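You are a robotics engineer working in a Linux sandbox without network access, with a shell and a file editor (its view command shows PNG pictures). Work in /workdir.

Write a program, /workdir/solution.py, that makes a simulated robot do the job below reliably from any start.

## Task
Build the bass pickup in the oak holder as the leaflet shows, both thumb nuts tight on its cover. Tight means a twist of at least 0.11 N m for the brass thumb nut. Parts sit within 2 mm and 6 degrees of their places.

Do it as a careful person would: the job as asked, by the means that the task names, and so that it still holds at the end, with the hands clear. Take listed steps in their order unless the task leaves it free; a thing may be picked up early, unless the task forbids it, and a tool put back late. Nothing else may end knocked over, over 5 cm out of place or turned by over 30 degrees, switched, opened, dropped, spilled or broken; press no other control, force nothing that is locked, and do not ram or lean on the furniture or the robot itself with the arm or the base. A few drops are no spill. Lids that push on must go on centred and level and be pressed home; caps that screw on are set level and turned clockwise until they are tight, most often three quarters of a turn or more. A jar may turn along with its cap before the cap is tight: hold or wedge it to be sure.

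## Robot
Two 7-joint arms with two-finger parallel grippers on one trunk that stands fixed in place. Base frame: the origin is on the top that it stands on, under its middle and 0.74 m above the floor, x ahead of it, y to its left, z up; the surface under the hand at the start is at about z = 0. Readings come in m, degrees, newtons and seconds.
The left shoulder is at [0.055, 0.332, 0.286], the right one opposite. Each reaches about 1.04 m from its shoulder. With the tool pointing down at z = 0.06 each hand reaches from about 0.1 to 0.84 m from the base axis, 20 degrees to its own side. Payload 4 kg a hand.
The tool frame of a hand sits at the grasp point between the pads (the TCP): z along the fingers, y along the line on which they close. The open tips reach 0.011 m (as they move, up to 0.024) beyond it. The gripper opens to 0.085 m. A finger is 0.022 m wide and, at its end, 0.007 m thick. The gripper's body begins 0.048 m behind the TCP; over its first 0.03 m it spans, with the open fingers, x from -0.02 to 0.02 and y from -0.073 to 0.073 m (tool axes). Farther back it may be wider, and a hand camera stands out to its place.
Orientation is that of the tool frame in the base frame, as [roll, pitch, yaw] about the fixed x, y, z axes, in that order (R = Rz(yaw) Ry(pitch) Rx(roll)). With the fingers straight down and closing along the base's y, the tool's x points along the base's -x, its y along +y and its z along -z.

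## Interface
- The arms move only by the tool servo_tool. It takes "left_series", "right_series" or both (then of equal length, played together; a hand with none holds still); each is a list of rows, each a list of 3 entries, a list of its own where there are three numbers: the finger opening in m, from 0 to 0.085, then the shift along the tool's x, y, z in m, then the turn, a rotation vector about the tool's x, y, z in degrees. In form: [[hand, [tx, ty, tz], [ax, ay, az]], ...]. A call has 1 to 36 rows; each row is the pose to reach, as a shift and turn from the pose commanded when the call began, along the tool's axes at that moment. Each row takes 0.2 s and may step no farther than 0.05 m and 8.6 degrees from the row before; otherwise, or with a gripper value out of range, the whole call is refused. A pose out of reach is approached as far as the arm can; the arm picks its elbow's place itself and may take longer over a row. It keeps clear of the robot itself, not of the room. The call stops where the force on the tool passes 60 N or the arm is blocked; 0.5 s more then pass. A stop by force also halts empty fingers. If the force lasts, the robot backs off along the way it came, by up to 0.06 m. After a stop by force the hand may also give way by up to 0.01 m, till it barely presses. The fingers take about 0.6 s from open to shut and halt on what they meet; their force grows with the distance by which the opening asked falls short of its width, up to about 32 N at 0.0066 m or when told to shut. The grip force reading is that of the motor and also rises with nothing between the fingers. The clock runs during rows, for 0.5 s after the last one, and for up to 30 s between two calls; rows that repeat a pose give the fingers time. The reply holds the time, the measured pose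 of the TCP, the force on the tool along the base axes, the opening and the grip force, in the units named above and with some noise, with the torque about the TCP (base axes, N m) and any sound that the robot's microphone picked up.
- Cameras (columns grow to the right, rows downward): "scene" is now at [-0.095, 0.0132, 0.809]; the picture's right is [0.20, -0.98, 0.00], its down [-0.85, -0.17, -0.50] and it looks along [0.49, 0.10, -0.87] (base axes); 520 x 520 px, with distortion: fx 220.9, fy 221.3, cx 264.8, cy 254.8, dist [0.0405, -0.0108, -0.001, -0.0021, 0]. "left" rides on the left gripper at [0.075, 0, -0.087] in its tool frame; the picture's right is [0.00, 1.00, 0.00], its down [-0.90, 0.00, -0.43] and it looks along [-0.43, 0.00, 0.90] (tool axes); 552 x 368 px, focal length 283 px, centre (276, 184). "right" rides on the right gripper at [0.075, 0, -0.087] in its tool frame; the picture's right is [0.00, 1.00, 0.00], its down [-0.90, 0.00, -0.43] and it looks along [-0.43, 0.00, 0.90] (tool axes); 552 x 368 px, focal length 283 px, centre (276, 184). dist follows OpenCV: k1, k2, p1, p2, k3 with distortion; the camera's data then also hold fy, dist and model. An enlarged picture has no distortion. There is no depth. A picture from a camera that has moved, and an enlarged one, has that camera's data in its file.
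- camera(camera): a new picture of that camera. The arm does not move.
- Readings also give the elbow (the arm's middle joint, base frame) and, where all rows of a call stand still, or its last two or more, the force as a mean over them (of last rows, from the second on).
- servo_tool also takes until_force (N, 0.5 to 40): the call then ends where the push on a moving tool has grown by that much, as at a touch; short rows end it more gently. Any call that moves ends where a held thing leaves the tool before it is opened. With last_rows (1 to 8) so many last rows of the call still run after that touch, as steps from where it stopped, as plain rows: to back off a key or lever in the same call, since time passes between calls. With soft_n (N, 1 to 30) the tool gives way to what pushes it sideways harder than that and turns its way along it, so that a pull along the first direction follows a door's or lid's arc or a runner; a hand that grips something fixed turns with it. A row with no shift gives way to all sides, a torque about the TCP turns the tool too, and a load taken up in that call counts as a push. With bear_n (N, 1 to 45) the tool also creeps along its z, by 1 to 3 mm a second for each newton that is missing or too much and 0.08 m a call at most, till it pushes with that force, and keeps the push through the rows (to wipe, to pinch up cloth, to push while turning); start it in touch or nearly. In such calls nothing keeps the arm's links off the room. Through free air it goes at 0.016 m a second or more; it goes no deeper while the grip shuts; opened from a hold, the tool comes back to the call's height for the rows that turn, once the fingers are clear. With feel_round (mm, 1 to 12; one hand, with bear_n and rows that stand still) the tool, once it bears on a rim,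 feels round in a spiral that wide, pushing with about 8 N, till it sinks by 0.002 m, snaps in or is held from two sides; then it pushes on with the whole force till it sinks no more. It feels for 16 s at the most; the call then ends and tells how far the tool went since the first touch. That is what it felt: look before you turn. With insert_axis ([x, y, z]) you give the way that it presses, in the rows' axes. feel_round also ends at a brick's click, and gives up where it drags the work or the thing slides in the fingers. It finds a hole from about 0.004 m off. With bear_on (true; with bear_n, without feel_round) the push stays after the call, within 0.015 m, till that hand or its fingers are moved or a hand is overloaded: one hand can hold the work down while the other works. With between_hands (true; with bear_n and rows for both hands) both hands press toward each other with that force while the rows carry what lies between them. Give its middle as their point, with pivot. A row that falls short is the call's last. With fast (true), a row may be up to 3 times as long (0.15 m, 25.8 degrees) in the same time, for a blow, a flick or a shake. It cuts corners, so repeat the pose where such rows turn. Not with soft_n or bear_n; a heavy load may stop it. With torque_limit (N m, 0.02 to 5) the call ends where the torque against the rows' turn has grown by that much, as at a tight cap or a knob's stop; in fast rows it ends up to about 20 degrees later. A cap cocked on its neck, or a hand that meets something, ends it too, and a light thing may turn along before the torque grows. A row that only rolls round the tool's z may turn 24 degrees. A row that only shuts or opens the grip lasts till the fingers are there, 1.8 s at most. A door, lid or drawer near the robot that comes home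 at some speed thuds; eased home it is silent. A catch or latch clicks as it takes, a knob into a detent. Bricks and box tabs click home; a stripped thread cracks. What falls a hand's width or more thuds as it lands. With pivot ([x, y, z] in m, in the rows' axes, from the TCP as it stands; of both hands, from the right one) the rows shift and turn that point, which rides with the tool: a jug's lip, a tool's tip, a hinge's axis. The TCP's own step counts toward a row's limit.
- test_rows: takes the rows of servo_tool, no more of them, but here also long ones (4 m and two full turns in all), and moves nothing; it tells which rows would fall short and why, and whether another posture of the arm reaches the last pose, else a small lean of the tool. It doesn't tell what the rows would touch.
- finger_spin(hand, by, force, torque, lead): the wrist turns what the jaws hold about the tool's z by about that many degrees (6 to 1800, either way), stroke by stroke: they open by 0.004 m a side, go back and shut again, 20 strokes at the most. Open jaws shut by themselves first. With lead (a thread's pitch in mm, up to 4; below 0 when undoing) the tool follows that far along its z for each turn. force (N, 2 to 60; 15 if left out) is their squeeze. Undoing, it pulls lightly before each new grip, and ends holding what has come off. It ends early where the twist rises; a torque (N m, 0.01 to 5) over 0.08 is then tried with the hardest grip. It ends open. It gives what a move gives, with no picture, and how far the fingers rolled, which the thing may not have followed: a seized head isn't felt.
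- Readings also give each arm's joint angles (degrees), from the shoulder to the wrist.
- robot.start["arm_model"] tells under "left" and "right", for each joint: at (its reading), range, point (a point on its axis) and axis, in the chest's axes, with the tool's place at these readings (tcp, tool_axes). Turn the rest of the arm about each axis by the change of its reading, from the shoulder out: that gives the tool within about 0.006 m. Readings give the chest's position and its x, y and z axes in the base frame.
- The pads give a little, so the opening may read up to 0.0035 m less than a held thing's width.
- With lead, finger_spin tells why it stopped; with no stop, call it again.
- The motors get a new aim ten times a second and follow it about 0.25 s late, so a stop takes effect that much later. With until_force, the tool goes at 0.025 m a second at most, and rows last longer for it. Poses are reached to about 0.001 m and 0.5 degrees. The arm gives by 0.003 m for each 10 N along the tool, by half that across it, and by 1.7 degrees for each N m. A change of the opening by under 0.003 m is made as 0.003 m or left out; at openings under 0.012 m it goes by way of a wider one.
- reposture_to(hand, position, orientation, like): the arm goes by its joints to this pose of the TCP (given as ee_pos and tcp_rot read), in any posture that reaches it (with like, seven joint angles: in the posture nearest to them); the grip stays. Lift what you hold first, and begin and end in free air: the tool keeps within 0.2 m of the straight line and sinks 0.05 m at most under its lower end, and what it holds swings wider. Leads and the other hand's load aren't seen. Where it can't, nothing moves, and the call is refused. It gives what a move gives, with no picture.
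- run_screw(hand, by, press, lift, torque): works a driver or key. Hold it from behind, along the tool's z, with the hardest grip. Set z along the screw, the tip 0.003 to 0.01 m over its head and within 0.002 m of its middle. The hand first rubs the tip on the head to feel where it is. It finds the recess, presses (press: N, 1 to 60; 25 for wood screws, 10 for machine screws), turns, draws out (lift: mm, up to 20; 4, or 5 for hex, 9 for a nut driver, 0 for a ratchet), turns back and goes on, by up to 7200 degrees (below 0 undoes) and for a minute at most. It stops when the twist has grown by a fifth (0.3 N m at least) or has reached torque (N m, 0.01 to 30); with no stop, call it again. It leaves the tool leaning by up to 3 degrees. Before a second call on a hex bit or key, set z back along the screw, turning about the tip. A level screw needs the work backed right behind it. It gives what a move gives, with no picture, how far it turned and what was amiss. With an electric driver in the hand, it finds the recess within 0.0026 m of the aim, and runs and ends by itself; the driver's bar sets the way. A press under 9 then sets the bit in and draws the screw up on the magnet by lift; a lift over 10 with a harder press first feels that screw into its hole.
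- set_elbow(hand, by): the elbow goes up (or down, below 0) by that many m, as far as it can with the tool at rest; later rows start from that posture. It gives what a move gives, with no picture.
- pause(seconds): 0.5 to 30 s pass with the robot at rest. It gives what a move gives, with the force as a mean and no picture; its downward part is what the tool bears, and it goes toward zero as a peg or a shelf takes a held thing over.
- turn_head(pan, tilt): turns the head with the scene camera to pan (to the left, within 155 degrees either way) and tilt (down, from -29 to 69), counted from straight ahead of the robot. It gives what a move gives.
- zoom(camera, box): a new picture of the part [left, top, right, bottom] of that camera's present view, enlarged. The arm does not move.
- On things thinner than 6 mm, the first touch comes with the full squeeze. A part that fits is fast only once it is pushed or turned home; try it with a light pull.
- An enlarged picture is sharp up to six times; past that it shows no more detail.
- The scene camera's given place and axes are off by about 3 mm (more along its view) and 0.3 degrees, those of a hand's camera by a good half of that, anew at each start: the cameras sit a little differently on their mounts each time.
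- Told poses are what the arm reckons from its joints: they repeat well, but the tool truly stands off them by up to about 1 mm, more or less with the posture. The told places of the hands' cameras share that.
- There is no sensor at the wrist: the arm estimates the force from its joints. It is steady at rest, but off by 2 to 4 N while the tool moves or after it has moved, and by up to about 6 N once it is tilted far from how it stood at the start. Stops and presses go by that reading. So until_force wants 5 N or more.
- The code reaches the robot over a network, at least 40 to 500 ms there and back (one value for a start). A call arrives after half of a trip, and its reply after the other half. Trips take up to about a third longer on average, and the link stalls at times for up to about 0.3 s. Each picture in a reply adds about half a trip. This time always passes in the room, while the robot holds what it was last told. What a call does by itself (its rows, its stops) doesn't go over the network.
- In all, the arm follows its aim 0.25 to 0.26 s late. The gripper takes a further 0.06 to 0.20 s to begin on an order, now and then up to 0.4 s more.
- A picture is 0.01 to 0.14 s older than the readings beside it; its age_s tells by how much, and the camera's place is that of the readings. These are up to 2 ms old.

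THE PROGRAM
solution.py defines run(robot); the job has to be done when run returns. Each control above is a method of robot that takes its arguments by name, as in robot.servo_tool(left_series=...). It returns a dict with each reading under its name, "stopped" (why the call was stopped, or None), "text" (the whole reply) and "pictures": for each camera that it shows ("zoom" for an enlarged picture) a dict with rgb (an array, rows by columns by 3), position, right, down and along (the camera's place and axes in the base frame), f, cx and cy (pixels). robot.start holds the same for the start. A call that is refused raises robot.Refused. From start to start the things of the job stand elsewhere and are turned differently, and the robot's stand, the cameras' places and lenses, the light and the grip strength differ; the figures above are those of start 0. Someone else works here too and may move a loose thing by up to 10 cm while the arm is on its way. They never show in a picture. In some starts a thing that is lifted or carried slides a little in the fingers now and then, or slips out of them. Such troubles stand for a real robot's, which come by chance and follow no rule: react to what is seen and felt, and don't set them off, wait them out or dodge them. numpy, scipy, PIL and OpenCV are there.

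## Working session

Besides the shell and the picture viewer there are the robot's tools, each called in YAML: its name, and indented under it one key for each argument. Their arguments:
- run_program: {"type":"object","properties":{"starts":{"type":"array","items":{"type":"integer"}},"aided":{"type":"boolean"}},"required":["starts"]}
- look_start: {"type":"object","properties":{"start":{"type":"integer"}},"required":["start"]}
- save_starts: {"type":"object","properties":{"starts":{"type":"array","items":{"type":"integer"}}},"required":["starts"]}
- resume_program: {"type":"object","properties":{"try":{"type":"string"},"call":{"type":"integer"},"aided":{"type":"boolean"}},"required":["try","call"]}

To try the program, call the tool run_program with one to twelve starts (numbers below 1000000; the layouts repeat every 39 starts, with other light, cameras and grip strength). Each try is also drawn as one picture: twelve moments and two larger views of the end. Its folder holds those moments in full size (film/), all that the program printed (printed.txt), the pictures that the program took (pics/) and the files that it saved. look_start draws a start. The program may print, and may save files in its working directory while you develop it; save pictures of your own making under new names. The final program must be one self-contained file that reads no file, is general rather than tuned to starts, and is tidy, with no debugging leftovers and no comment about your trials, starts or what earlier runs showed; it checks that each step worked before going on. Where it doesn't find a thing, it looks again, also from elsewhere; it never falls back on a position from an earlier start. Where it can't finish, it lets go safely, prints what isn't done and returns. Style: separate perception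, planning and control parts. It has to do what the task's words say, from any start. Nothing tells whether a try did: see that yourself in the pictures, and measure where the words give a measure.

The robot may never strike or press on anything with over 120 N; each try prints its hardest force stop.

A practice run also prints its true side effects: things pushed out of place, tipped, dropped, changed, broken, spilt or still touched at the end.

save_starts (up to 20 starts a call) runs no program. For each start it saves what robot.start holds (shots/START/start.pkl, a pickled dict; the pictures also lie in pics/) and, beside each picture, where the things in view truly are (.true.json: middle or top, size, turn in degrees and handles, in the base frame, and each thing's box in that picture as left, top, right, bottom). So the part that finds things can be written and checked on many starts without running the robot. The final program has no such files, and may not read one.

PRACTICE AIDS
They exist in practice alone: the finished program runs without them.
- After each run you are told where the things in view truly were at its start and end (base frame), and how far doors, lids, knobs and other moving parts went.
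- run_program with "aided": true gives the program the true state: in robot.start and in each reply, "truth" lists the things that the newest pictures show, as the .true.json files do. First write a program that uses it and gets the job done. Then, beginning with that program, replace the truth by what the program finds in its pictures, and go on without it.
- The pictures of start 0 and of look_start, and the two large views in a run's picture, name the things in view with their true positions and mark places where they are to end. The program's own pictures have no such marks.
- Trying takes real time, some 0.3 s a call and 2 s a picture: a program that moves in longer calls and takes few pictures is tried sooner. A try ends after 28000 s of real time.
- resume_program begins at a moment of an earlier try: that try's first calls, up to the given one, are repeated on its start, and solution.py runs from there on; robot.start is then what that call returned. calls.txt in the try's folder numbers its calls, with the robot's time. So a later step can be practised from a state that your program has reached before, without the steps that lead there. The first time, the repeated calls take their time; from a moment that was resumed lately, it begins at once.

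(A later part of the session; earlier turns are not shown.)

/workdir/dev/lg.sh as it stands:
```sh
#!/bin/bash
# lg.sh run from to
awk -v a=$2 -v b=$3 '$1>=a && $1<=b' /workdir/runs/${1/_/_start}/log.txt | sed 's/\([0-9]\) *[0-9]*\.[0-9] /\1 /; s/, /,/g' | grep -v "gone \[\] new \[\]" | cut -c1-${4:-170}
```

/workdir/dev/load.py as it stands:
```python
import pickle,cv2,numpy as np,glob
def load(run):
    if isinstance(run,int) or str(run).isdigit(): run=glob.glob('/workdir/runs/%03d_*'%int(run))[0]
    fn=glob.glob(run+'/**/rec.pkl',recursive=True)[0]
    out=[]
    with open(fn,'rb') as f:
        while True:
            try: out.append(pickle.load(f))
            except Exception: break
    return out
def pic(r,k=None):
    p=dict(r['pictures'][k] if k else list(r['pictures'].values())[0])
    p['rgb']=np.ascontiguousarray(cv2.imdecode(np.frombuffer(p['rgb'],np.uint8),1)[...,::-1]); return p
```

```bash
cd /workdir && grep -n "SETBACK" runs/052_start136/log.txt | cut -c1-130; dev/lg.sh 052_136 300 400 200 | head -70
```

```text
293: 289 113.8 !! SETBACK near pole 4 the fingers did not get hold of the pole
336: 333 129.3 !! SETBACK near pole 5 no pole is to be found
346: 338 134.8 !! SETBACK near pole 5 the pole cannot be got at
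364: 357 148.7 !! SETBACK near pole 5 the fingers did not get hold of the pole
374: 364 153.5 !! SETBACK near pole 5 the pole has gone from its place
384: 372 163.8 !! SETBACK near pole 5 the pole has gone from its place
394: 380 170.2 !! SETBACK near pole 5 the pole has gone from its place
408: 391 180.9 !! SETBACK near pole 5 the pole has gone from its place
418: 399 188.2 !! SETBACK near pole 5 the pole has gone from its place
432: 410 198.6 !! SETBACK near pole 5 the pole has gone from its place
457: 434 215.6 !! SETBACK near pole 5 the pole has gone from its place
469: 444 224.6 !! SETBACK near pole 5 the pole has gone from its place
483: 455 234.4 !! SETBACK near pole 5 the pole has gone from its place
495: 465 244.2 !! SETBACK near pole 5 the pole has gone from its place
511: 478 253.9 !! SETBACK near pole 5 the pole has gone from its place
527: 491 266.5 !! SETBACK near pole 5 the pole has gone from its place
 301 lower 2.2 err [-0.1  0.2] z 30.2
 302 attempt == near pole 4 open
 304 fetching [pole@[184.6,167.3,9.5] h30 up1.00 s1.00,Move(right [184.6,167.3,33.2] tilt0 yaw60 gap25 c1.1)]
 306 fetching [pole@[184.8,167.6,9.5] h-0 up1.00 s0.70,Move(right [184.8,167.6,33.2] tilt0 yaw60 gap25 c0.4)]
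 308 lower 0.2 err [-0.2  0.2] z 33.4
 310 attempt == near pole 4 open
 312 held [-0.2,-0.1,0.0,0.0,-0.4,0.0] s0.71
 312 register s0.64 d=[1.1,-0.1,-0.6,0.0,-0.0,-0.1]
 312 remeasure near coil off=[-0.3,0.1,-0.0,-0.0,-0.0,0.0]
 312 bring [near pole 4] -> Move(right [273.2,144.8,61.6] tilt-0 yaw90 gap13 c0.1)
 314 lower -0.0 err [ 0.2 -0.1] z 79.6
 315 held [0.1,0.1,0.3,-0.0,-0.1,-0.0] s0.60
 315 register s0.70 d=[0.1,0.5,0.2,-0.1,-0.0,-0.1]
 315 remeasure near coil off=[-0.3,-0.0,-0.0,-0.0,-0.0,0.1]
 317 lower -0.2 err [0.3 0.5] z 65.9
 317 insert near pole 4 True
 318 attempt == near pole 4 open
 321 register s0.55 d=[0.2,-0.5,0.2,0.0,0.0,-0.1]
 321 inspect True [-0.0,0.1,-0.7,-0.1,-0.0,0.0] s1.06
 321 remeasure near pole 4 off=[0.3,0.1,-0.0,-0.0,0.0,-0.0]
 321 attempt == near pole 4 done
 325 look_at [[44.8,-92.9,8.0]] -> view
 329 look_at [[444.7,127.1,8.0]] -> view
 331 look_at [[204.8,-132.9,8.0]] -> view
 333 look_at [[284.7,227.1,8.0]] -> view
 333 observe gone [] new ['pole@[275.0,228.2,8.9] h123 up0.00 s0.63']
 333 !! SETBACK near pole 5 no pole is to be found
 334 register s0.56 d=[0.3,0.2,0.3,0.0,-0.0,0.2]
 334 inspect False [0.0,-0.0,-3.1,0.0,0.0,-0.0] s0.00
 336 register s0.63 d=[-0.6,1.0,0.8,-0.1,-0.0,0.0]
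 336 inspect False [0.1,0.0,-2.9,0.0,0.1,0.0] s0.00
 338 look_at [[273.3,162.6,28.8],210] -> view
 338 observe gone ['pole@[275.0,228.2,8.9] h123 up0.00 s0.63'] new ['pole@[278.0,147.5,33.0] h-0 up0.97 s0.55']
 338 attempt == near pole 5 open
 338 fetching [None,None]
 338 fetching [None,None]
 338 !! SETBACK near pole 5 the pole cannot be got at
 339 register s0.56 d=[0.5,-0.8,0.2,-0.0,0.0,-0.1]
 339 inspect False [0.0,0.0,-1.6,0.0,0.0,0.0] s0.00
 341 register s0.63 d=[-0.5,0.7,-0.2,-0.0,-0.0,0.0]
 341 inspect False [0.1,0.0,-2.9,-0.0,0.2,0.0] s0.00
 343 look_at [[278.0,147.5,33.0],210] -> view
 343 attempt == near pole 5 open
 345 look_at [[144.7,167.1,8.0]] -> view
 347 look_at [[424.7,267.1,8.0]] -> view
 347 observe gone [] new ['pole@[279.4,229.8,12.7] h-59 up-0.00 s0.64']
 347 fetching [pole@[279.4,229.8,12.7] h-59 up-0.00 s0.64,Move(right [275.2,236.6,35.4] tilt0 yaw121 gap18 c11.1)]
 349 fetching [pole@[275.1,228.0,10.2] h119 up0.00 s0.78,Move(right [268.8,239.0,31.4] tilt-12 yaw120 gap18 c24.0)]
 351 fetching [pole@[274.8,228.6,10.2] h120 up0.00 s1.05,Move(right [270.8,235.5,32.9] tilt0 yaw120 gap14 c13.0)]
 353 lower 0.3 err [-0.2 -0. ] z 31.7
 357 !! SETBACK near pole 5 the fingers did not get hold of the pole
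 358 register s0.66 d=[1.7,-0.4,-0.5,-0.1,-0.0,0.2]
 358 inspect False [0.1,-0.2,-4.2,0.1,0.1,-0.0] s0.00
 360 register s0.63 d=[-1.8,-1.0,-0.5,-0.0,0.1,-0.2]
 360 inspect False [0.0,-0.0,-3.6,-0.0,-0.0,0.0] s0.00
 362 look_at [[274.8,228.6,10.2],210] -> view
 362 observe gone [] new ['pole@[268.3,232.6,9.5] h0 up1.00 s0.52']
 362 attempt == near pole 5 open
 362 fetching [pole@[268.3,232.6,9.5] h0 up1.00 s0.52,Move(right [268.3,232.6,33.2] tilt0 yaw-90 gap25 c5.4)]
 364 observe gone ['pole@[268.3,232.6,9.5] h0 up1.00 s0.52'] new []
 364 !! SETBACK near pole 5 the pole has gone from its place
 366 look_at [[268.3,232.6,9.5],210] -> view
 366 observe gone [] new ['pole@[264.8,229.1,9.5] h0 up1.00 s0.42']
 366 attempt == near pole 5 open
 368 look_at [[304.7,387.1,8.0]] -> view
 370 look_at [[244.7,87.1,8.0]] -> view
 370 fetching [pole@[264.8,229.1,9.5] h0 up1.00 s0.42,Move(right [264.8,229.1,43.1] tilt0 yaw-90 gap0 c0.4 stroke [ 6. 34.])]
 372 observe gone ['pole@[264.8,229.1,9.5] h0 up1.00 s0.42'] new []
 372 !! SETBACK near pole 5 the pole has gone from its place
 374 look_at [[264.8,229.1,9.5],210] -> view
```

```bash
cd /workdir && cat dev/spot.py; cat dev/seen.py; python3 dev/spot.py 052_136 260 228 8
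```

```text
# spot.py run x y z [from] : crops round a point in the saved pictures of a run (no recorder needed)
exec(open('/workdir/dev/lib.py').read())
import json,glob
def saved(f):
    p=json.load(open(f));p['rgb']=cv2.imread(f[:-4]+'png')[...,::-1].copy();return View(p,camera_pose(p))
if __name__=='__main__':
    P=np.array(list(map(float,sys.argv[2:5])));ims=[];lo=int(sys.argv[5]) if len(sys.argv)>5 else 0
    for f in sorted(glob.glob('runs/%s/pics/*zoom.json'%sys.argv[1].replace('_','_start'))):
        n=int(f.split('/')[-1].split('_')[0])
        if n<lo: continue
        p=json.load(open(f));c=camera_pose(p);l=apply(inverse(c),P);uv=np.array([p['cx'],p['cy']])+p['f']*l[:2]/l[2]
        if l[2]>50 and 15<uv[0]<537 and 15<uv[1]<353:
            v=saved(f);k=3.2/v.scale(P);M=np.array([[k,0,100-k*uv[0]],[0,k,80-k*uv[1]]])
            im=cv2.warpAffine(v.rgb,M,(200,160),flags=cv2.INTER_CUBIC);cv2.putText(im,'%d %.1f'%(n,v.scale(P)),(3,12),0,.45,(255,0,0),1);ims.append(im)
    print(len(ims));sheet('pics/s0.png',ims[:30],6)
exec(open('/workdir/dev/lib.py').read())
# seen.py scale run:call,call ...  : replays observe on those pictures and draws the loose things afterwards, truth in red
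ims=[];k=float(sys.argv[1])
for a in sys.argv[2:]:
    r,ns=a.split(':');R=Run(r)
    for n in map(int,ns.split(',')):
        B=R.bench(max(n,R.states[0][0]+1));v=R.view(n);m=v.usable.copy();b4=list(B.loose);B.observe(v);v.usable=m
        im=draw(v,[t for t in B.loose if v.shows(t.middle[None])[0]],k=k,gain=.6);cv2.putText(im,f'{r}:{n}',(5,15),0,.5,(255,0,0),1);ims.append(im)
        for t in R.calls[n][2].get('truth',[]): cv2.circle(im,tuple((v.project(np.array(t['centre'])*1000)*k).clip(-999,9999).astype(int).tolist()),3,(255,0,0),-1)
        print(r,n,'gone',[(t.shape.name,t.middle.round().tolist()) for t in b4 if t not in B.loose],'new',[(t.shape.name,t.middle.round().tolist(),round(t.lean),round(float(t.support),2)) for t in B.loose if t not in b4])
sheet('pics/s0.png',ims,3 if k<1.3 else 2)
70
```

View /workdir/pics/s0.png

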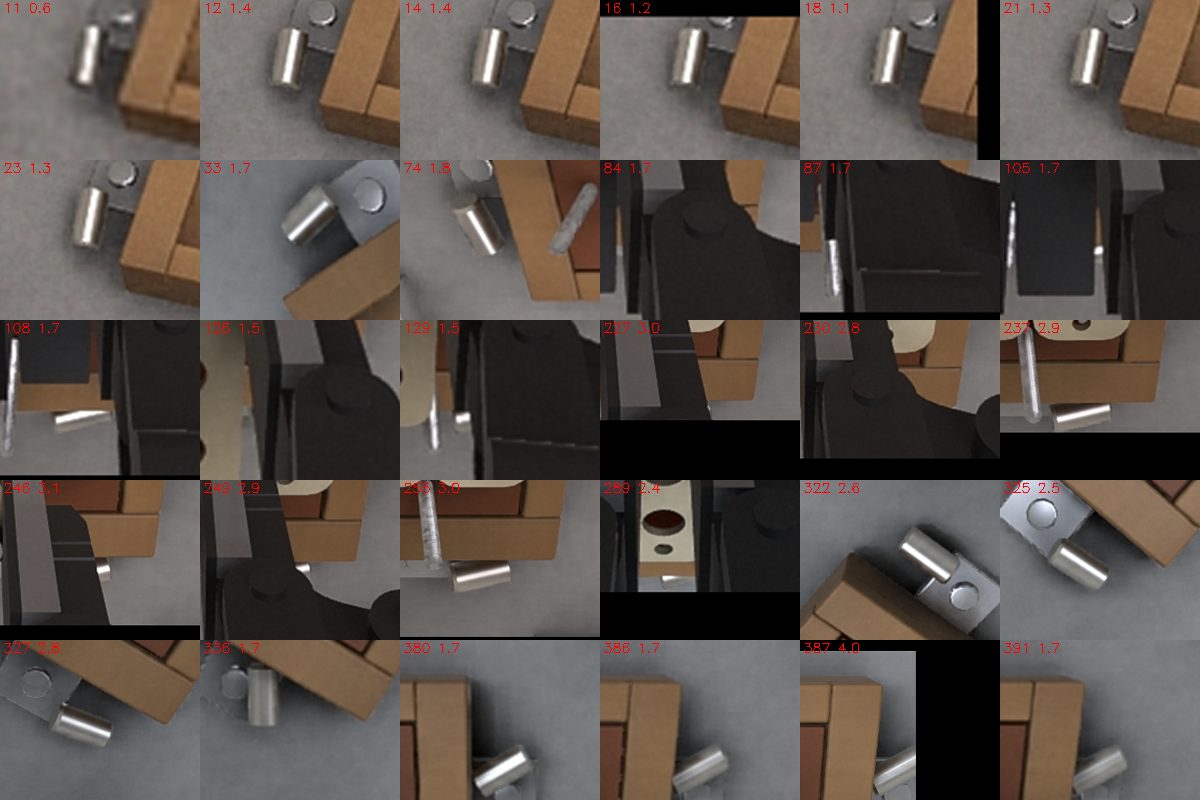

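```bash
cd /workdir && dev/lg.sh 052_136 374 495 170 | grep -v "attempt\|register\|inspect" | grep "observe\|fetching\|lower" | head -50; cat src/30_perception.py | sed -n 1,233p
```

```text
 374 observe gone [] new ['pole@[264.4,228.7,9.5] h0 up1.00 s0.42']
 378 fetching [pole@[264.4,228.7,9.5] h0 up1.00 s0.42,Move(right [264.4,232.9,32.9] tilt-10 yaw90 gap25 c11.7)]
 380 observe gone ['pole@[264.4,228.7,9.5] h0 up1.00 s0.42'] new []
 385 observe gone [] new ['pole@[267.7,232.7,9.5] h0 up1.00 s0.49']
 389 fetching [pole@[268.8,233.6,9.5] h0 up1.00 s0.50,Move(right [268.8,233.6,33.2] tilt0 yaw90 gap25 c7.7)]
 391 observe gone ['pole@[268.8,233.6,9.5] h0 up1.00 s0.50'] new []
 397 observe gone [] new ['pole@[269.4,226.1,9.5] h0 up1.00 s0.43']
 397 fetching [pole@[269.4,226.1,9.5] h0 up1.00 s0.43,Move(right [269.3,234.4,31.8] tilt-20 yaw90 gap25 c12.5)]
 399 observe gone ['pole@[269.4,226.1,9.5] h0 up1.00 s0.43'] new []
 404 observe gone [] new ['pole@[268.4,232.3,9.5] h0 up1.00 s0.48']
 408 fetching [pole@[268.4,232.3,9.5] h0 up1.00 s0.48,Move(right [268.4,232.3,43.1] tilt0 yaw-30 gap0 c0.4 stroke [66. 24.])]
 410 observe gone ['pole@[268.4,232.3,9.5] h0 up1.00 s0.48'] new []
 412 observe gone [] new ['pole@[267.3,230.2,9.5] h0 up1.00 s0.53']
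 416 fetching [pole@[266.3,228.5,4.6] h123 up0.00 s0.58,Move(right [266.3,228.5,33.4] tilt0 yaw90 gap0 c1.2 stroke [-33.  12.])]
 418 fetching [pole@[264.0,223.6,4.6] h126 up0.00 s0.46,Move(right [264.0,225.6,35.7] tilt20 yaw90 gap0 c2.5 stroke [-33.  12.])]
 420 fetching [pole@[267.0,226.8,4.6] h126 up0.00 s0.49,Move(right [267.0,228.9,35.7] tilt20 yaw90 gap0 c2.0 stroke [-33.  12.])]
 422 lower 4.9 err [1.1 2. ] z 36.6
 428 observe gone ['pole@[234.4,238.6,4.6] h126 up0.00 s0.49'] new ['pole@[260.3,226.9,4.6] h90 up0.00 s0.49']
 432 fetching [pole@[259.6,226.9,4.6] h93 up0.00 s0.61,Move(right [259.0,228.9,35.7] tilt20 yaw105 gap0 c2.5 stroke [35. 61.])]
 434 observe gone ['pole@[259.6,226.9,4.6] h93 up0.00 s0.61'] new []
 436 observe gone [] new ['pole@[258.1,232.2,9.5] h0 up1.00 s0.44']
 440 fetching [pole@[259.1,226.8,9.5] h0 up1.00 s0.59,Move(right [259.1,235.1,31.8] tilt-20 yaw90 gap25 c11.5)]
 442 fetching [pole@[259.8,222.6,4.6] h87 up0.00 s0.64,Move(right [259.8,224.7,35.7] tilt20 yaw90 gap0 c3.1 stroke [12. 69.])]
 444 observe gone ['pole@[259.8,222.6,4.6] h87 up0.00 s0.64'] new ['pole@[286.5,186.0,27.2] h108 up0.00 s0.59']
 449 observe gone ['pole@[286.5,186.0,27.2] h108 up0.00 s0.59'] new ['pole@[262.0,230.9,9.5] h-0 up1.00 s0.52']
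 453 fetching [pole@[266.2,232.0,9.5] h0 up1.00 s0.34,Move(right [266.2,232.0,33.2] tilt0 yaw90 gap25 c11.4)]
 455 observe gone ['pole@[266.2,232.0,9.5] h0 up1.00 s0.34'] new ['pole@[259.5,226.7,4.6] h84 up0.00 s0.64']
 459 observe gone ['pole@[260.2,226.7,4.6] h90 up0.00 s0.42'] new []
 463 observe gone [] new ['pole@[259.8,227.2,9.5] h0 up1.00 s0.64']
 463 fetching [pole@[259.8,227.2,9.5] h0 up1.00 s0.64,Move(right [259.8,227.2,43.1] tilt0 yaw150 gap0 c0.3 stroke [35. 61.])]
 465 observe gone ['pole@[259.8,227.2,9.5] h0 up1.00 s0.64'] new []
 470 observe gone [] new ['pole@[256.7,229.4,9.5] h-0 up1.00 s0.52']
 474 fetching [pole@[256.7,229.4,9.5] h-0 up1.00 s0.52,Move(right [256.7,233.6,32.9] tilt-10 yaw90 gap25 c11.2)]
 476 fetching [pole@[259.7,225.0,4.6] h87 up0.00 s0.73,Move(right [259.7,227.1,35.7] tilt20 yaw90 gap0 c2.8 stroke [12. 69.])]
 478 observe gone ['pole@[259.7,225.0,4.6] h87 up0.00 s0.73'] new []
 483 observe gone [] new ['pole@[262.4,231.1,9.5] h-0 up1.00 s0.46']
 487 fetching [pole@[262.4,231.1,9.5] h-0 up1.00 s0.46,Move(right [262.4,231.1,33.2] tilt0 yaw90 gap25 c8.8)]
 489 fetching [pole@[259.7,226.5,4.6] h87 up0.00 s0.61,Move(right [259.7,228.6,35.7] tilt20 yaw90 gap0 c2.5 stroke [12. 69.])]
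 491 observe gone ['pole@[259.7,226.5,4.6] h87 up0.00 s0.61'] new []
# ======================================================================================
# Perception: pictures, and the fitting of drawings to their edges
# ======================================================================================

SIGHT_STEPS = np.r_[0.8, 1.6, 2.8, 4.5:46:4.5, 56, 75]  # distances from an edge at which its line of sight is tested
WINDOW, TEXEL = 15.0, 0.75  # half the width and the grain of the window in which a pole's shading is judged


def camera_pose(picture):
    pose = shift(*np.multiply(picture['position'], 1000))
    pose[:3, :3] = Rotation.from_matrix(np.c_[picture['right'], picture['down'], picture['along']]).as_matrix()
    return pose


def blurred(image, sigma):
    return cv2.GaussianBlur(image.astype('f4'), (0, 0), sigma)


def sample(image, uv):
    """The image at pixel places (rows, columns, 2); zero outside it."""
    return cv2.remap(image, (uv - 0.5).astype('f4'), None, cv2.INTER_LINEAR)


class View:
    """A picture without distortion, its camera, its edges and the mask of what may be used of it."""

    def __init__(self, picture, pose):
        self.pose, self.eye = pose, pose[:3, 3]
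        self.focal, self.centre = picture['f'], np.array([picture['cx'], picture['cy']])
        self.rgb = picture['rgb']
        light = blurred((self.rgb.astype('f4') / 255) ** 2.2, 1.0)  # in linear light, blur does not shift an edge
        smooth = np.dstack([light.mean(2), 1.8 * (light[..., 0] - light[..., 2])])
        dx, dy = cv2.Sobel(smooth, -1, 1, 0), cv2.Sobel(smooth, -1, 0, 1)
        # Edges as vectors at twice their angle, so that it does not matter which side is the darker one.
        self.tensor = blurred(np.dstack([(dx * dx - dy * dy).sum(2), 2 * (dx * dy).sum(2)]), 0.7)
        energy, glow = norm(self.tensor), blurred(smooth[..., 0] + 0.01, 3) ** 1.4
        self.grain = 5 * glow * np.percentile(energy / glow, 40) + 1e-9
        crest = np.maximum(energy - blurred(energy, 3), 0)  # leaves out the soft edges of shadows
        self.field = unit(self.tensor) * (crest / (energy + self.grain))[..., None]
        self.usable = np.pad(np.ones(np.subtract(self.rgb.shape[:2], 6), 'u1'), 3)

    @cached_property
    def tints(self):
        """Brightness, warmth and redness of each pixel, as logarithms of their ratios to the bench's."""
        red, green, blue = cv2.split(np.log(blurred(self.rgb, 1.2) + 10))
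        tints = np.dstack([green, red - blue, red - green])
        grey = tints[::3, ::3][(abs(red - blue - 0.07) + (green < np.median(green) - 0.5))[::3, ::3] < 0.2]
        return tints - np.median(grey, 0) if len(grey) else tints

    def project(self, points):
        local = (points - self.eye) @ self.pose[:3, :3]
        return self.centre + self.focal * local[..., :2] / np.maximum(local[..., 2:], 1)

    def rays(self, uv):
        return unit(np.insert((uv - self.centre) / self.focal, 2, 1, axis=-1) @ self.pose[:3, :3].T)

    def on_level(self, uv, z):
        """Where the rays through these pixels reach a height."""
        rays = self.rays(uv)
        return self.eye + rays * (z - self.eye[2]) / np.minimum(rays[..., 2:], -0.05)

    def scale(self, point):
        """Pixels to the millimetre near a point."""
        return self.focal / max((point - self.eye) @ self.pose[:3, 2], 30)

    def bench_scale(self):
        return self.scale(self.on_level(np.array(self.usable.shape[::-1]) / 2, 10))

    def shows(self, points):
        return sample(self.usable, self.project(points)[None])[0] > 0 if len(points) else np.zeros(0, bool)

    def mask_balls(self, centres, radii):
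        rows, columns = self.usable.shape
        rays = self.rays(np.stack(np.meshgrid(np.arange(2, columns, 4), np.arange(2, rows, 4)), -1))
        tangents = ((centres - self.eye) ** 2).sum(1) - radii ** 2
        outside = tangents > 400
        free = (rays @ (centres[outside] - self.eye).T < np.sqrt(tangents[outside])).all(-1)
        self.usable &= cv2.resize(free.astype('u1'), (columns, rows))

    def beside(self, solids):
        """The mask of the pixels that these solids leave free."""
        free = np.ones_like(self.usable)
        for solid in solids:
            points = np.linspace(solid.corners()[:, None], solid.corners(), 12).reshape(-1, 3)
            points = points[(points - self.eye) @ self.pose[:3, 2] > 5]  # a part of it may be behind the camera
            if len(points):
                outline = cv2.convexHull(self.project(points).clip(-2e4, 2e4).astype('i4'))
                cv2.fillConvexPoly(free, outline, 0)
                cv2.polylines(free, [outline], True, 0, 5)
        return free

    def mask_edges(self, thing, blockers=()):
        """Leaves out the edges that this thing accounts for, but not those of others that lie across it."""
        edges = self.edges(thing.shape, thing.pose, blockers)
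        if len(edges):
            reach = 1 + 0.5 * self.scale(thing.middle)
            edges = edges[self.crossings(*self.trace(thing.pose, edges), reach)[1].max(1) > 0.5]
        ends = self.project(apply(thing.pose, edges[:, :1] + np.array([[-1.7], [1.7]]) * edges[:, 1:]))
        cv2.polylines(self.usable, list(ends.astype('i4')), False, 0, int(3 + self.scale(thing.middle)))

    def edges(self, shape, pose, blockers=()):
        """The edge samples of a shape, in its own frame, that are neither hidden nor seen end on."""
        back = inverse(pose)
        eye = apply(back, self.eye)
        edges = shape.edges(eye)
        sight = unit(eye - edges[:, 0])
        path = edges[:, 0] + SIGHT_STEPS[:, None, None] * sight
        clear = distances(path, shape.solids + [solid.moved(back) for solid in blockers]).min((0, 2)) > -0.15
        return edges[clear & (abs((sight * edges[:, 1]).sum(1)) < 0.95)]

    def trace(self, pose, edges):
        """Pixels of edge samples, their normals in the picture, and these at twice the angle."""
        uv = self.project(apply(pose, edges[:, 0]))
        x, y = unit(self.project(apply(pose, edges[:, 0] + 0.1 * edges[:, 1])) - uv).T
        return uv, np.c_[y, -x], np.c_[y * y - x * x, -2 * x * y]

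    def crossings(self, uv, normals, doubled, reach):
        """Offsets and strengths of the picture's edges that run alongside the samples."""
        steps = about(reach + 1.5, 0.75)
        places = uv[:, None] + steps[:, None] * normals[:, None]
        tensor = sample(self.tensor, places)
        along = np.maximum((tensor * doubled[:, None]).sum(-1), 0)
        before, at, after = (np.sqrt(along[:, k:len(steps) - 2 + k]) for k in range(3))
        offsets = steps[1:-1] + 0.375 * (before - after) / np.minimum(before - 2 * at + after, -1e-9)
        peak = (at > before) & (at >= after) & (sample(self.usable, places[:, 1:-1]) > 0)
        strengths = along / (norm(tensor) + sample(self.grain, uv[:, None]) + 1e-9)
        return np.where(peak, offsets, 0), peak * strengths[:, 1:-1]


def scan(view, shape, poses, shifts, step, blockers=()):
    """Tries each pose at each shift, a step apart, and gives the one that best suits the picture's edges."""
    blur = max(0.7, 0.45 * step * view.scale(poses[0][:3, 3]))
    span = view.project(Thing(shape, poses[0]).middle + shifts)
    margin = 0.7 * (shape.length + shape.height) * view.scale(poses[0][:3, 3]) + 3 * blur
    (left, top), (right, bottom) = np.clip([span.min(0) - margin, span.max(0) + margin], 0, None).astype(int)
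    window = np.s_[top:bottom, left:right]
    if not view.usable[window].any():
        return poses[len(poses) // 2]
    field = blurred(view.field[window] * view.usable[window][..., None], blur)
    scores = np.zeros((len(poses), len(shifts)))
    for score, pose in zip(scores, poses):
        edges = view.edges(shape, pose, blockers)
        edges = edges[(middles(min(len(edges), 90)) * len(edges)).astype(int)]
        if len(edges):
            doubled = view.trace(pose, edges)[2]
            places = view.project(apply(pose, edges[:, 0]) + shifts[:, None]) - (left, top)
            weights = (((1 + doubled @ doubled.T) / 2) ** 4).sum(1) ** -0.6  # edges in a rare direction count more
            score[:] = np.einsum('ijk,jk,j->i', sample(field, places), doubled, weights) / weights.sum()
    which, where = np.unravel_index(scores.argmax(), scores.shape)
    return shift(*shifts[where]) @ poses[which]


def all_round(matches, doubled):
    """The mean match of some edges, marked down if those that run in one direction match badly."""
    angles = np.radians(np.arange(0, 360, 45))
    alike = ((1 + doubled @ [np.cos(angles), np.sin(angles)]) / 2) ** 4
    worst = ((matches @ alike + 0.5 * matches.mean()) / (alike.sum(0) + 0.5)).min()
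    return np.sqrt(worst * matches.mean())


def fit(view, shape, pose, spread, reach, blockers=(), least=0.6):
    """The thing moved onto the picture's edges that lie within reach. The spread tells how far it may be
    off, as shifts along and turns about its own axes; its support suffers if under the least share of it shows."""
    scale = view.scale(pose[:3, 3])
    fine, noise = max(0.7, 0.2 * scale), max(1.0, 0.3 * scale)
    prior = np.diag(1 / np.maximum(spread, 1e-3) ** 2)
    twist, unhidden = np.zeros(6), view.edges(shape, pose, blockers)
    for wide in np.geomspace(max(reach * scale, 3 * fine), 3 * fine, 3):
        now = pose @ twisted(twist)
        edges = unhidden[view.shows(apply(now, unhidden[:, 0]))]
        if len(edges) < 12:
            return Thing(shape, pose, 0.0)
        uv, normals, doubled = view.trace(now, edges)
        offsets, strengths = view.crossings(uv, normals, doubled, wide)
        slopes = np.transpose([((view.project(apply(pose @ twisted(twist + nudge), edges[:, 0])) - uv) * normals).sum(1)
                               for nudge in 0.1 * np.eye(6)]) / 0.1
        step = np.zeros(6)
        for width in np.geomspace(wide / 2, max(wide / 5, fine), 5):
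            match = strengths * np.exp(-0.5 * ((offsets - (slopes @ step)[:, None]) / width) ** 2)
            weights = match / (match.sum(1, keepdims=True) + 0.3) / noise ** 2
            step = np.linalg.solve(slopes.T * weights.sum(1) @ slopes + prior,
                                   slopes.T @ (weights * offsets).sum(1) - prior @ twist)
        twist += step
    shown = min(1, len(edges) / (least * len(unhidden)))
    crispness = shape.crispness * (0.8 if Thing(shape, pose).on_edge else 1)  # on its edge, its ends hardly show
    return Thing(shape, pose @ twisted(twist), shown * all_round(match.max(1), doubled) / crispness)


def shadings(axis, blur):
    """Patterns of brightness in a window round a pole, whose axis has its z along the line of sight: the window's
    weights, orthonormal patterns of the surroundings and of the pole, and bands along the thirds of its side."""
    axis = axis * (1 if axis[2] < 0 else -1)
    spots = (about(WINDOW, TEXEL) + 1j * about(WINDOW, TEXEL)[:, None]) * np.exp(-1j * np.arctan2(axis[1], axis[0]))
    along, across = spots.real, spots.imag
    radius, half = POLE.width / 2, (POLE.height / 2 - 0.3) * np.hypot(*axis[:2])
    bulge = -axis[2] * np.sqrt(np.maximum(radius ** 2 - across ** 2, 0))
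    body = np.clip(0.5 + np.array([radius - abs(across), half + bulge - abs(along)]) / TEXEL, 0, 1).prod(0)
    end = body * np.clip(0.5 + (along - half + bulge) / TEXEL, 0, 1)
    stripes = [np.maximum(0, 1 - abs(across - middle) / 1.2) for middle in np.linspace(-6.6, 6.6, 12)]
    ground = [shade * slope for shade in (1, blurred(body, 3.5 / TEXEL)) for slope in (1 + 0 * along, along, across)]
    own = [(body - end) * pattern for pattern in stripes[2:-2] + [along]] + [end, end * along]
    patterns = np.dstack(ground + [blurred(np.dstack(stripes[2:-2] + own), blur / TEXEL)])
    roots = np.sqrt(np.clip(3 - ndimage.distance_transform_edt(body < 0.5) * TEXEL / 2, 0, 1)).reshape(-1, 1)
    basis = roots * np.linalg.qr(roots * patterns.reshape(len(roots), -1))[0]
    thirds = [abs(along - axis[2] * 0.8 * radius - k * 0.55 * half) < 0.2 * half + 0.8 for k in (-1, 0, 1)]
    bands = np.transpose([(third * stripe).ravel() for third in thirds for stripe in stripes])
    return [part.astype('f4') for part in (roots[:, 0] ** 2, *np.hsplit(basis, [-len(own)]), bands / bands.sum(0))]


def gleam(view, pole, reach, turns):
    """Measures a pole on its side, whose outline is faint, by its shading: a light ridge from end to end.
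    Its support is the share of the contrast round it that this explains."""
    ray = unit(pole.middle - view.eye)
    right = unit(np.cross(view.pose[:3, 1], ray))
    frame = np.array([right, np.cross(ray, right), ray])
    steps, size = about(WINDOW + reach, TEXEL), len(about(WINDOW, TEXEL))
    patch = sample(view.tints[..., 0], view.project(pole.middle + np.dstack(np.meshgrid(steps, steps)) @ frame[:2]))
    windows = np.lib.stride_tricks.sliding_window_view((patch - np.median(patch)).clip(-0.45, 0.8), (size, size))
    count, windows = len(windows), windows.reshape(-1, size * size)
    squares, blur, supports = windows ** 2 + 0.025 ** 2, max(0.65, 1.4 / view.scale(pole.middle)), []
    for angle in turns:
        weights, ground, own, bands = shadings(frame @ pole.tipped(z=angle)[:3, 2], blur)
        left, middle, right = np.split((windows @ bands).reshape(-1, 3, 12), [3, 9], 2)
        ridge = (middle.max(2) - np.maximum(left.min(2), right.min(2))).min(1)
        contrast = norm(windows @ own) + 1e-6
        share = contrast ** 2 / (squares @ weights - norm(windows @ ground) ** 2)
        supports.append(share * np.clip(0.4 * ridge * np.sqrt(weights.sum()) / contrast, 0, 1))
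    which, row, column = np.unravel_index(np.argmax(supports), (len(turns), count, count))
    middle = pole.middle + TEXEL * (np.array([column, row]) - count // 2) @ frame[:2]
    pose = shift(*view.on_level(view.project(middle), pole.middle[2]) - pole.middle) @ pole.tipped(z=turns[which])
    return Thing(POLE, pose, np.max(supports) * view.shows(middle[None])[0])
```

```bash
cd /workdir && python3 dev/spot.py 052_136 263 228 8 392
```

```text
41
```

View /workdir/pics/s0.png

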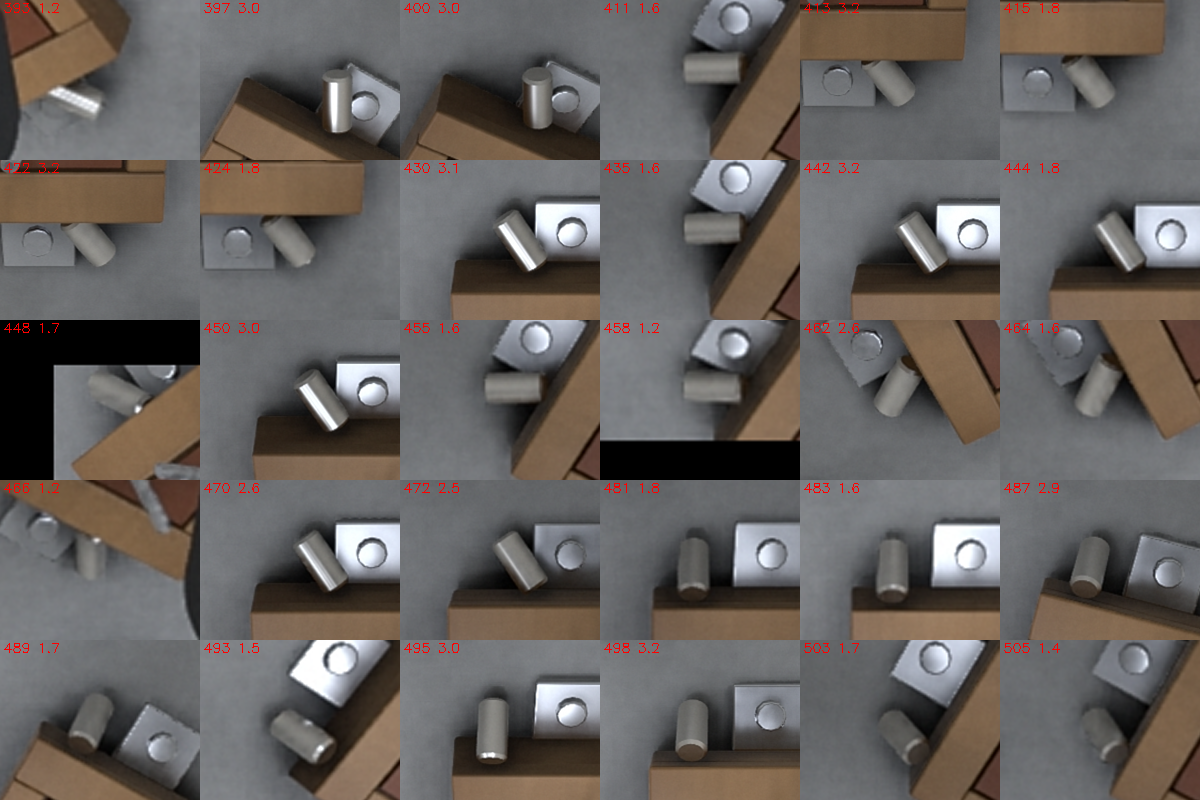

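```bash
cd /workdir && grep -n "26[0-9]\.[0-9], 2[23][0-9]\.[0-9]\|27[0-9]\.[0-9], 2[23][0-9]\.[0-9]" runs/052_start136/log.txt | head -12 | cut -c1-230; dev/lg.sh 052_136 278 300 200 | head -24; ls runs | grep -E "start(19|58|97)$"; cat dev/lib.py | head -60
```

```text
2:  13  11.5 observe gone [] new ['pole@[72.7, 194.4, 9.5] h0 up1.00 s0.81', 'pole@[314.2, -0.8, 9.5] h-0 up1.00 s0.76', 'pole@[148.6, 193.9, 9.5] h0 up1.00 s0.76', 'pole@[265.8, 235.5, 4.6] h9 up0.00 s0.85']
285: 273 103.3 fetching [pole@[265.8, 235.3, 4.6] h9 up0.00 s0.87, Move(right [260.7, 241.4, 24.1] tilt0 yaw130 gap29 c22.5)]
287: 278 105.8 fetching [pole@[265.1, 233.2, 4.6] h0 up0.00 s0.54, Move(right [257.0, 243.0, 25.9] tilt12 yaw-50 gap28 c28.5)]
289: 281 110.5 fetching [pole@[264.2, 235.7, 4.6] h6 up0.00 s0.63, Move(right [260.2, 242.7, 24.1] tilt0 yaw-60 gap36 c20.7)]
291: 283 113.8 fetching [pole@[264.2, 235.2, 4.6] h9 up0.00 s0.77, Move(right [260.2, 242.1, 24.1] tilt0 yaw-60 gap36 c21.2)]
294: 291 113.9 look_at [[264.2, 235.2, 4.6], 210] -> view
335: 333 129.3 observe gone [] new ['pole@[275.0, 228.2, 8.9] h123 up0.00 s0.63']
342: 338 133.7 observe gone ['pole@[275.0, 228.2, 8.9] h123 up0.00 s0.63'] new ['pole@[278.0, 147.5, 33.0] h-0 up0.97 s0.55']
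357: 347 143.0 observe gone [] new ['pole@[279.4, 229.8, 12.7] h-59 up-0.00 s0.64']
358: 347 143.9 fetching [pole@[279.4, 229.8, 12.7] h-59 up-0.00 s0.64, Move(right [275.2, 236.6, 35.4] tilt0 yaw121 gap18 c11.1)]
360: 349 146.1 fetching [pole@[275.1, 228.0, 10.2] h119 up0.00 s0.78, Move(right [268.8, 239.0, 31.4] tilt-12 yaw120 gap18 c24.0)]
362: 351 148.7 fetching [pole@[274.8, 228.6, 10.2] h120 up0.00 s1.05, Move(right [270.8, 235.5, 32.9] tilt0 yaw120 gap14 c13.0)]
 278 fetching [pole@[265.1,233.2,4.6] h0 up0.00 s0.54,Move(right [257.0,243.0,25.9] tilt12 yaw-50 gap28 c28.5)]
 281 fetching [pole@[264.2,235.7,4.6] h6 up0.00 s0.63,Move(right [260.2,242.7,24.1] tilt0 yaw-60 gap36 c20.7)]
 283 fetching [pole@[264.2,235.2,4.6] h9 up0.00 s0.77,Move(right [260.2,242.1,24.1] tilt0 yaw-60 gap36 c21.2)]
 285 lower -0.5 err [ 0.1 -0. ] z 23.6
 289 !! SETBACK near pole 4 the fingers did not get hold of the pole
 291 look_at [[264.2,235.2,4.6],210] -> view
 291 attempt == near pole 4 open
 293 look_at [[144.7,407.1,8.0]] -> view
 293 observe gone [] new ['pole@[136.3,391.6,9.5] h0 up1.00 s0.78']
 293 fetching [pole@[136.3,391.6,9.5] h0 up1.00 s0.78,Move(right [148.1,388.5,30.0] tilt-30 yaw-15 gap25 c11.8)]
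 295 fetching [pole@[136.6,392.0,9.5] h0 up1.00 s0.90,Move(right [148.3,388.8,30.0] tilt-30 yaw-15 gap25 c11.6)]
 297 lower 0.1 err [-0.3 -0.3] z 30.1
 299 attempt == near pole 4 open
 299 bring [near pole 4] -> None
 299 setting_down Move(right [195.2,173.1,30.0] tilt-30 yaw30 gap22 c1.7)
013_start19
018_start19
021_start19
043_start97
import glob as _g,sys,pickle,time
sys.path.insert(0,'/workdir/dev')
from load import *
for _f in sorted(_g.glob('/workdir/'+__import__('os').environ.get('SRC','src')+'/*.py')): exec(compile(open(_f).read(),_f,'exec'))
np.set_printoptions(precision=1,suppress=True,linewidth=170)
def arms(st):
    chest=shift(*np.multiply(st['chest position'],1000)); chest[:3,:3]=np.array(st['chest axes']).T
    return {h:Arm(h,st['arm_model'][h],chest) for h in('left','right')}
def tp(r,h):
    T=shift(*np.multiply(r[h+'_ee_pos'],1000));T[:3,:3]=Rotation.from_euler('xyz',r[h+'_tcp_rot'],degrees=True).as_matrix();return T
def draw(view,things,blockers=(),gain=.75,k=1,mask=True):
    im=np.clip((view.rgb/255.)**gain*255,0,255).astype('u1').copy()
    if mask: im[view.usable==0]=(im[view.usable==0]*[.75,.75,1]).astype('u1')
    im=cv2.resize(im,None,fx=k,fy=k,interpolation=cv2.INTER_CUBIC)
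    for t in things:
        e=view.edges(t.shape,t.pose,blockers)
        for u in view.project(apply(t.pose,e[:,0]))*k:
            if abs(u).max()<5000: cv2.circle(im,tuple(((u-.5)*16).astype(int).tolist()),12,(0,255,0),-1,cv2.LINE_AA,4)
        u=view.project(t.middle)*k
        if abs(u).max()<5000: cv2.putText(im,'%s %.2f'%(t.shape.name[-5:],t.support),(int(u[0])+8,int(u[1])-8),0,.4,(255,255,0),1)
    return im
def sheet(fn,ims,cols):
    ims=list(ims);h=max(i.shape[0] for i in ims);w=max(i.shape[1] for i in ims)
    ims=[np.pad(i,((0,h-i.shape[0]),(0,w-i.shape[1]),(0,0))) for i in ims]
    while len(ims)%cols: ims.append(ims[0]*0)
    cv2.imwrite(fn,np.vstack([np.hstack(ims[i:i+cols]) for i in range(0,len(ims),cols)])[...,::-1])
def tw(P): return np.r_[P[:3,3],rotation_vector(P)]
SH={s.name:s for s in list(KIT)+[HOLDER,POLE_BLOCK]}
class Run:
    def __init__(s,name):
        s.L=load(name if '/' in name else 'runs/'+name.replace('_','_start'));s.calls={n:(name,kw,r) for n,name,kw,r,t in s.L if not name.startswith('note')}
        s.states=[(n,kw) for n,name,kw,r,t in s.L if name=='note:state'];s.fits=[(n,kw) for n,name,kw,r,t in s.L if name=='note:fit']
        s.cam={h:a[0] for h,a in s.states[0][1]['blob']['arms'].items()} if s.states else {'left':CAMERA_MOUNT,'right':CAMERA_MOUNT}
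    def reading(s,n):
        while 'left_ee_pos' not in s.calls[n][2]: n-=1
        return s.calls[n][2]
    def view(s,n,mask=True):
        name,kw,r=s.calls[n];p=pic(r);h=kw['camera'];A=arms(s.calls[0][2]);rd=s.reading(n)
        for k,a in A.items(): a.q=np.array(rd[k+'_joint angles']);a.gap=1000*rd[k+'_finger_gap'];a.tool=tp(rd,k)
        if h=='scene': v=View(p,camera_pose(p))
        else: A[h].tool=camera_pose(p)@inverse(CAMERA_MOUNT);v=View(p,A[h].tool@s.cam[h]);v.tool=A[h].tool;v.gap=A[h].gap
        class R: arms=list(A.values())
        return Rig.masked(R,v) if mask else v
    def bench(s,n):
        b=[kw for m,kw in s.states if m<n][-1]['blob'];B=Bench(Thing(HOLDER,b['frame']));B.frame=b['frame']
        for seat,p in zip(B.seats,b['seats']): seat.pose=p
        B.pole_block.pose=b['block'];B.leaflet.pose=b['leaflet'];B.cells=b['cells'];B.doubt=b['doubt'].copy();B.loose=[Thing(SH[a],p,su) for a,p,su in b['loose']];return B
    def truth(s,n,name=''):
        return [(t['name'],np.round(np.array(t['centre'])*1000,1).tolist(),t.get('turn'),t.get('tilt')) for t in s.calls[n][2].get('truth',[]) if name in t['name']]
def crop(im,uv,k=2,w=276,h=184):
    x,y=int(np.clip(uv[0]-w/2,0,im.shape[1]-w)),int(np.clip(uv[1]-h/2,0,im.shape[0]-h));return im[y:y+h,x:x+w]
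```

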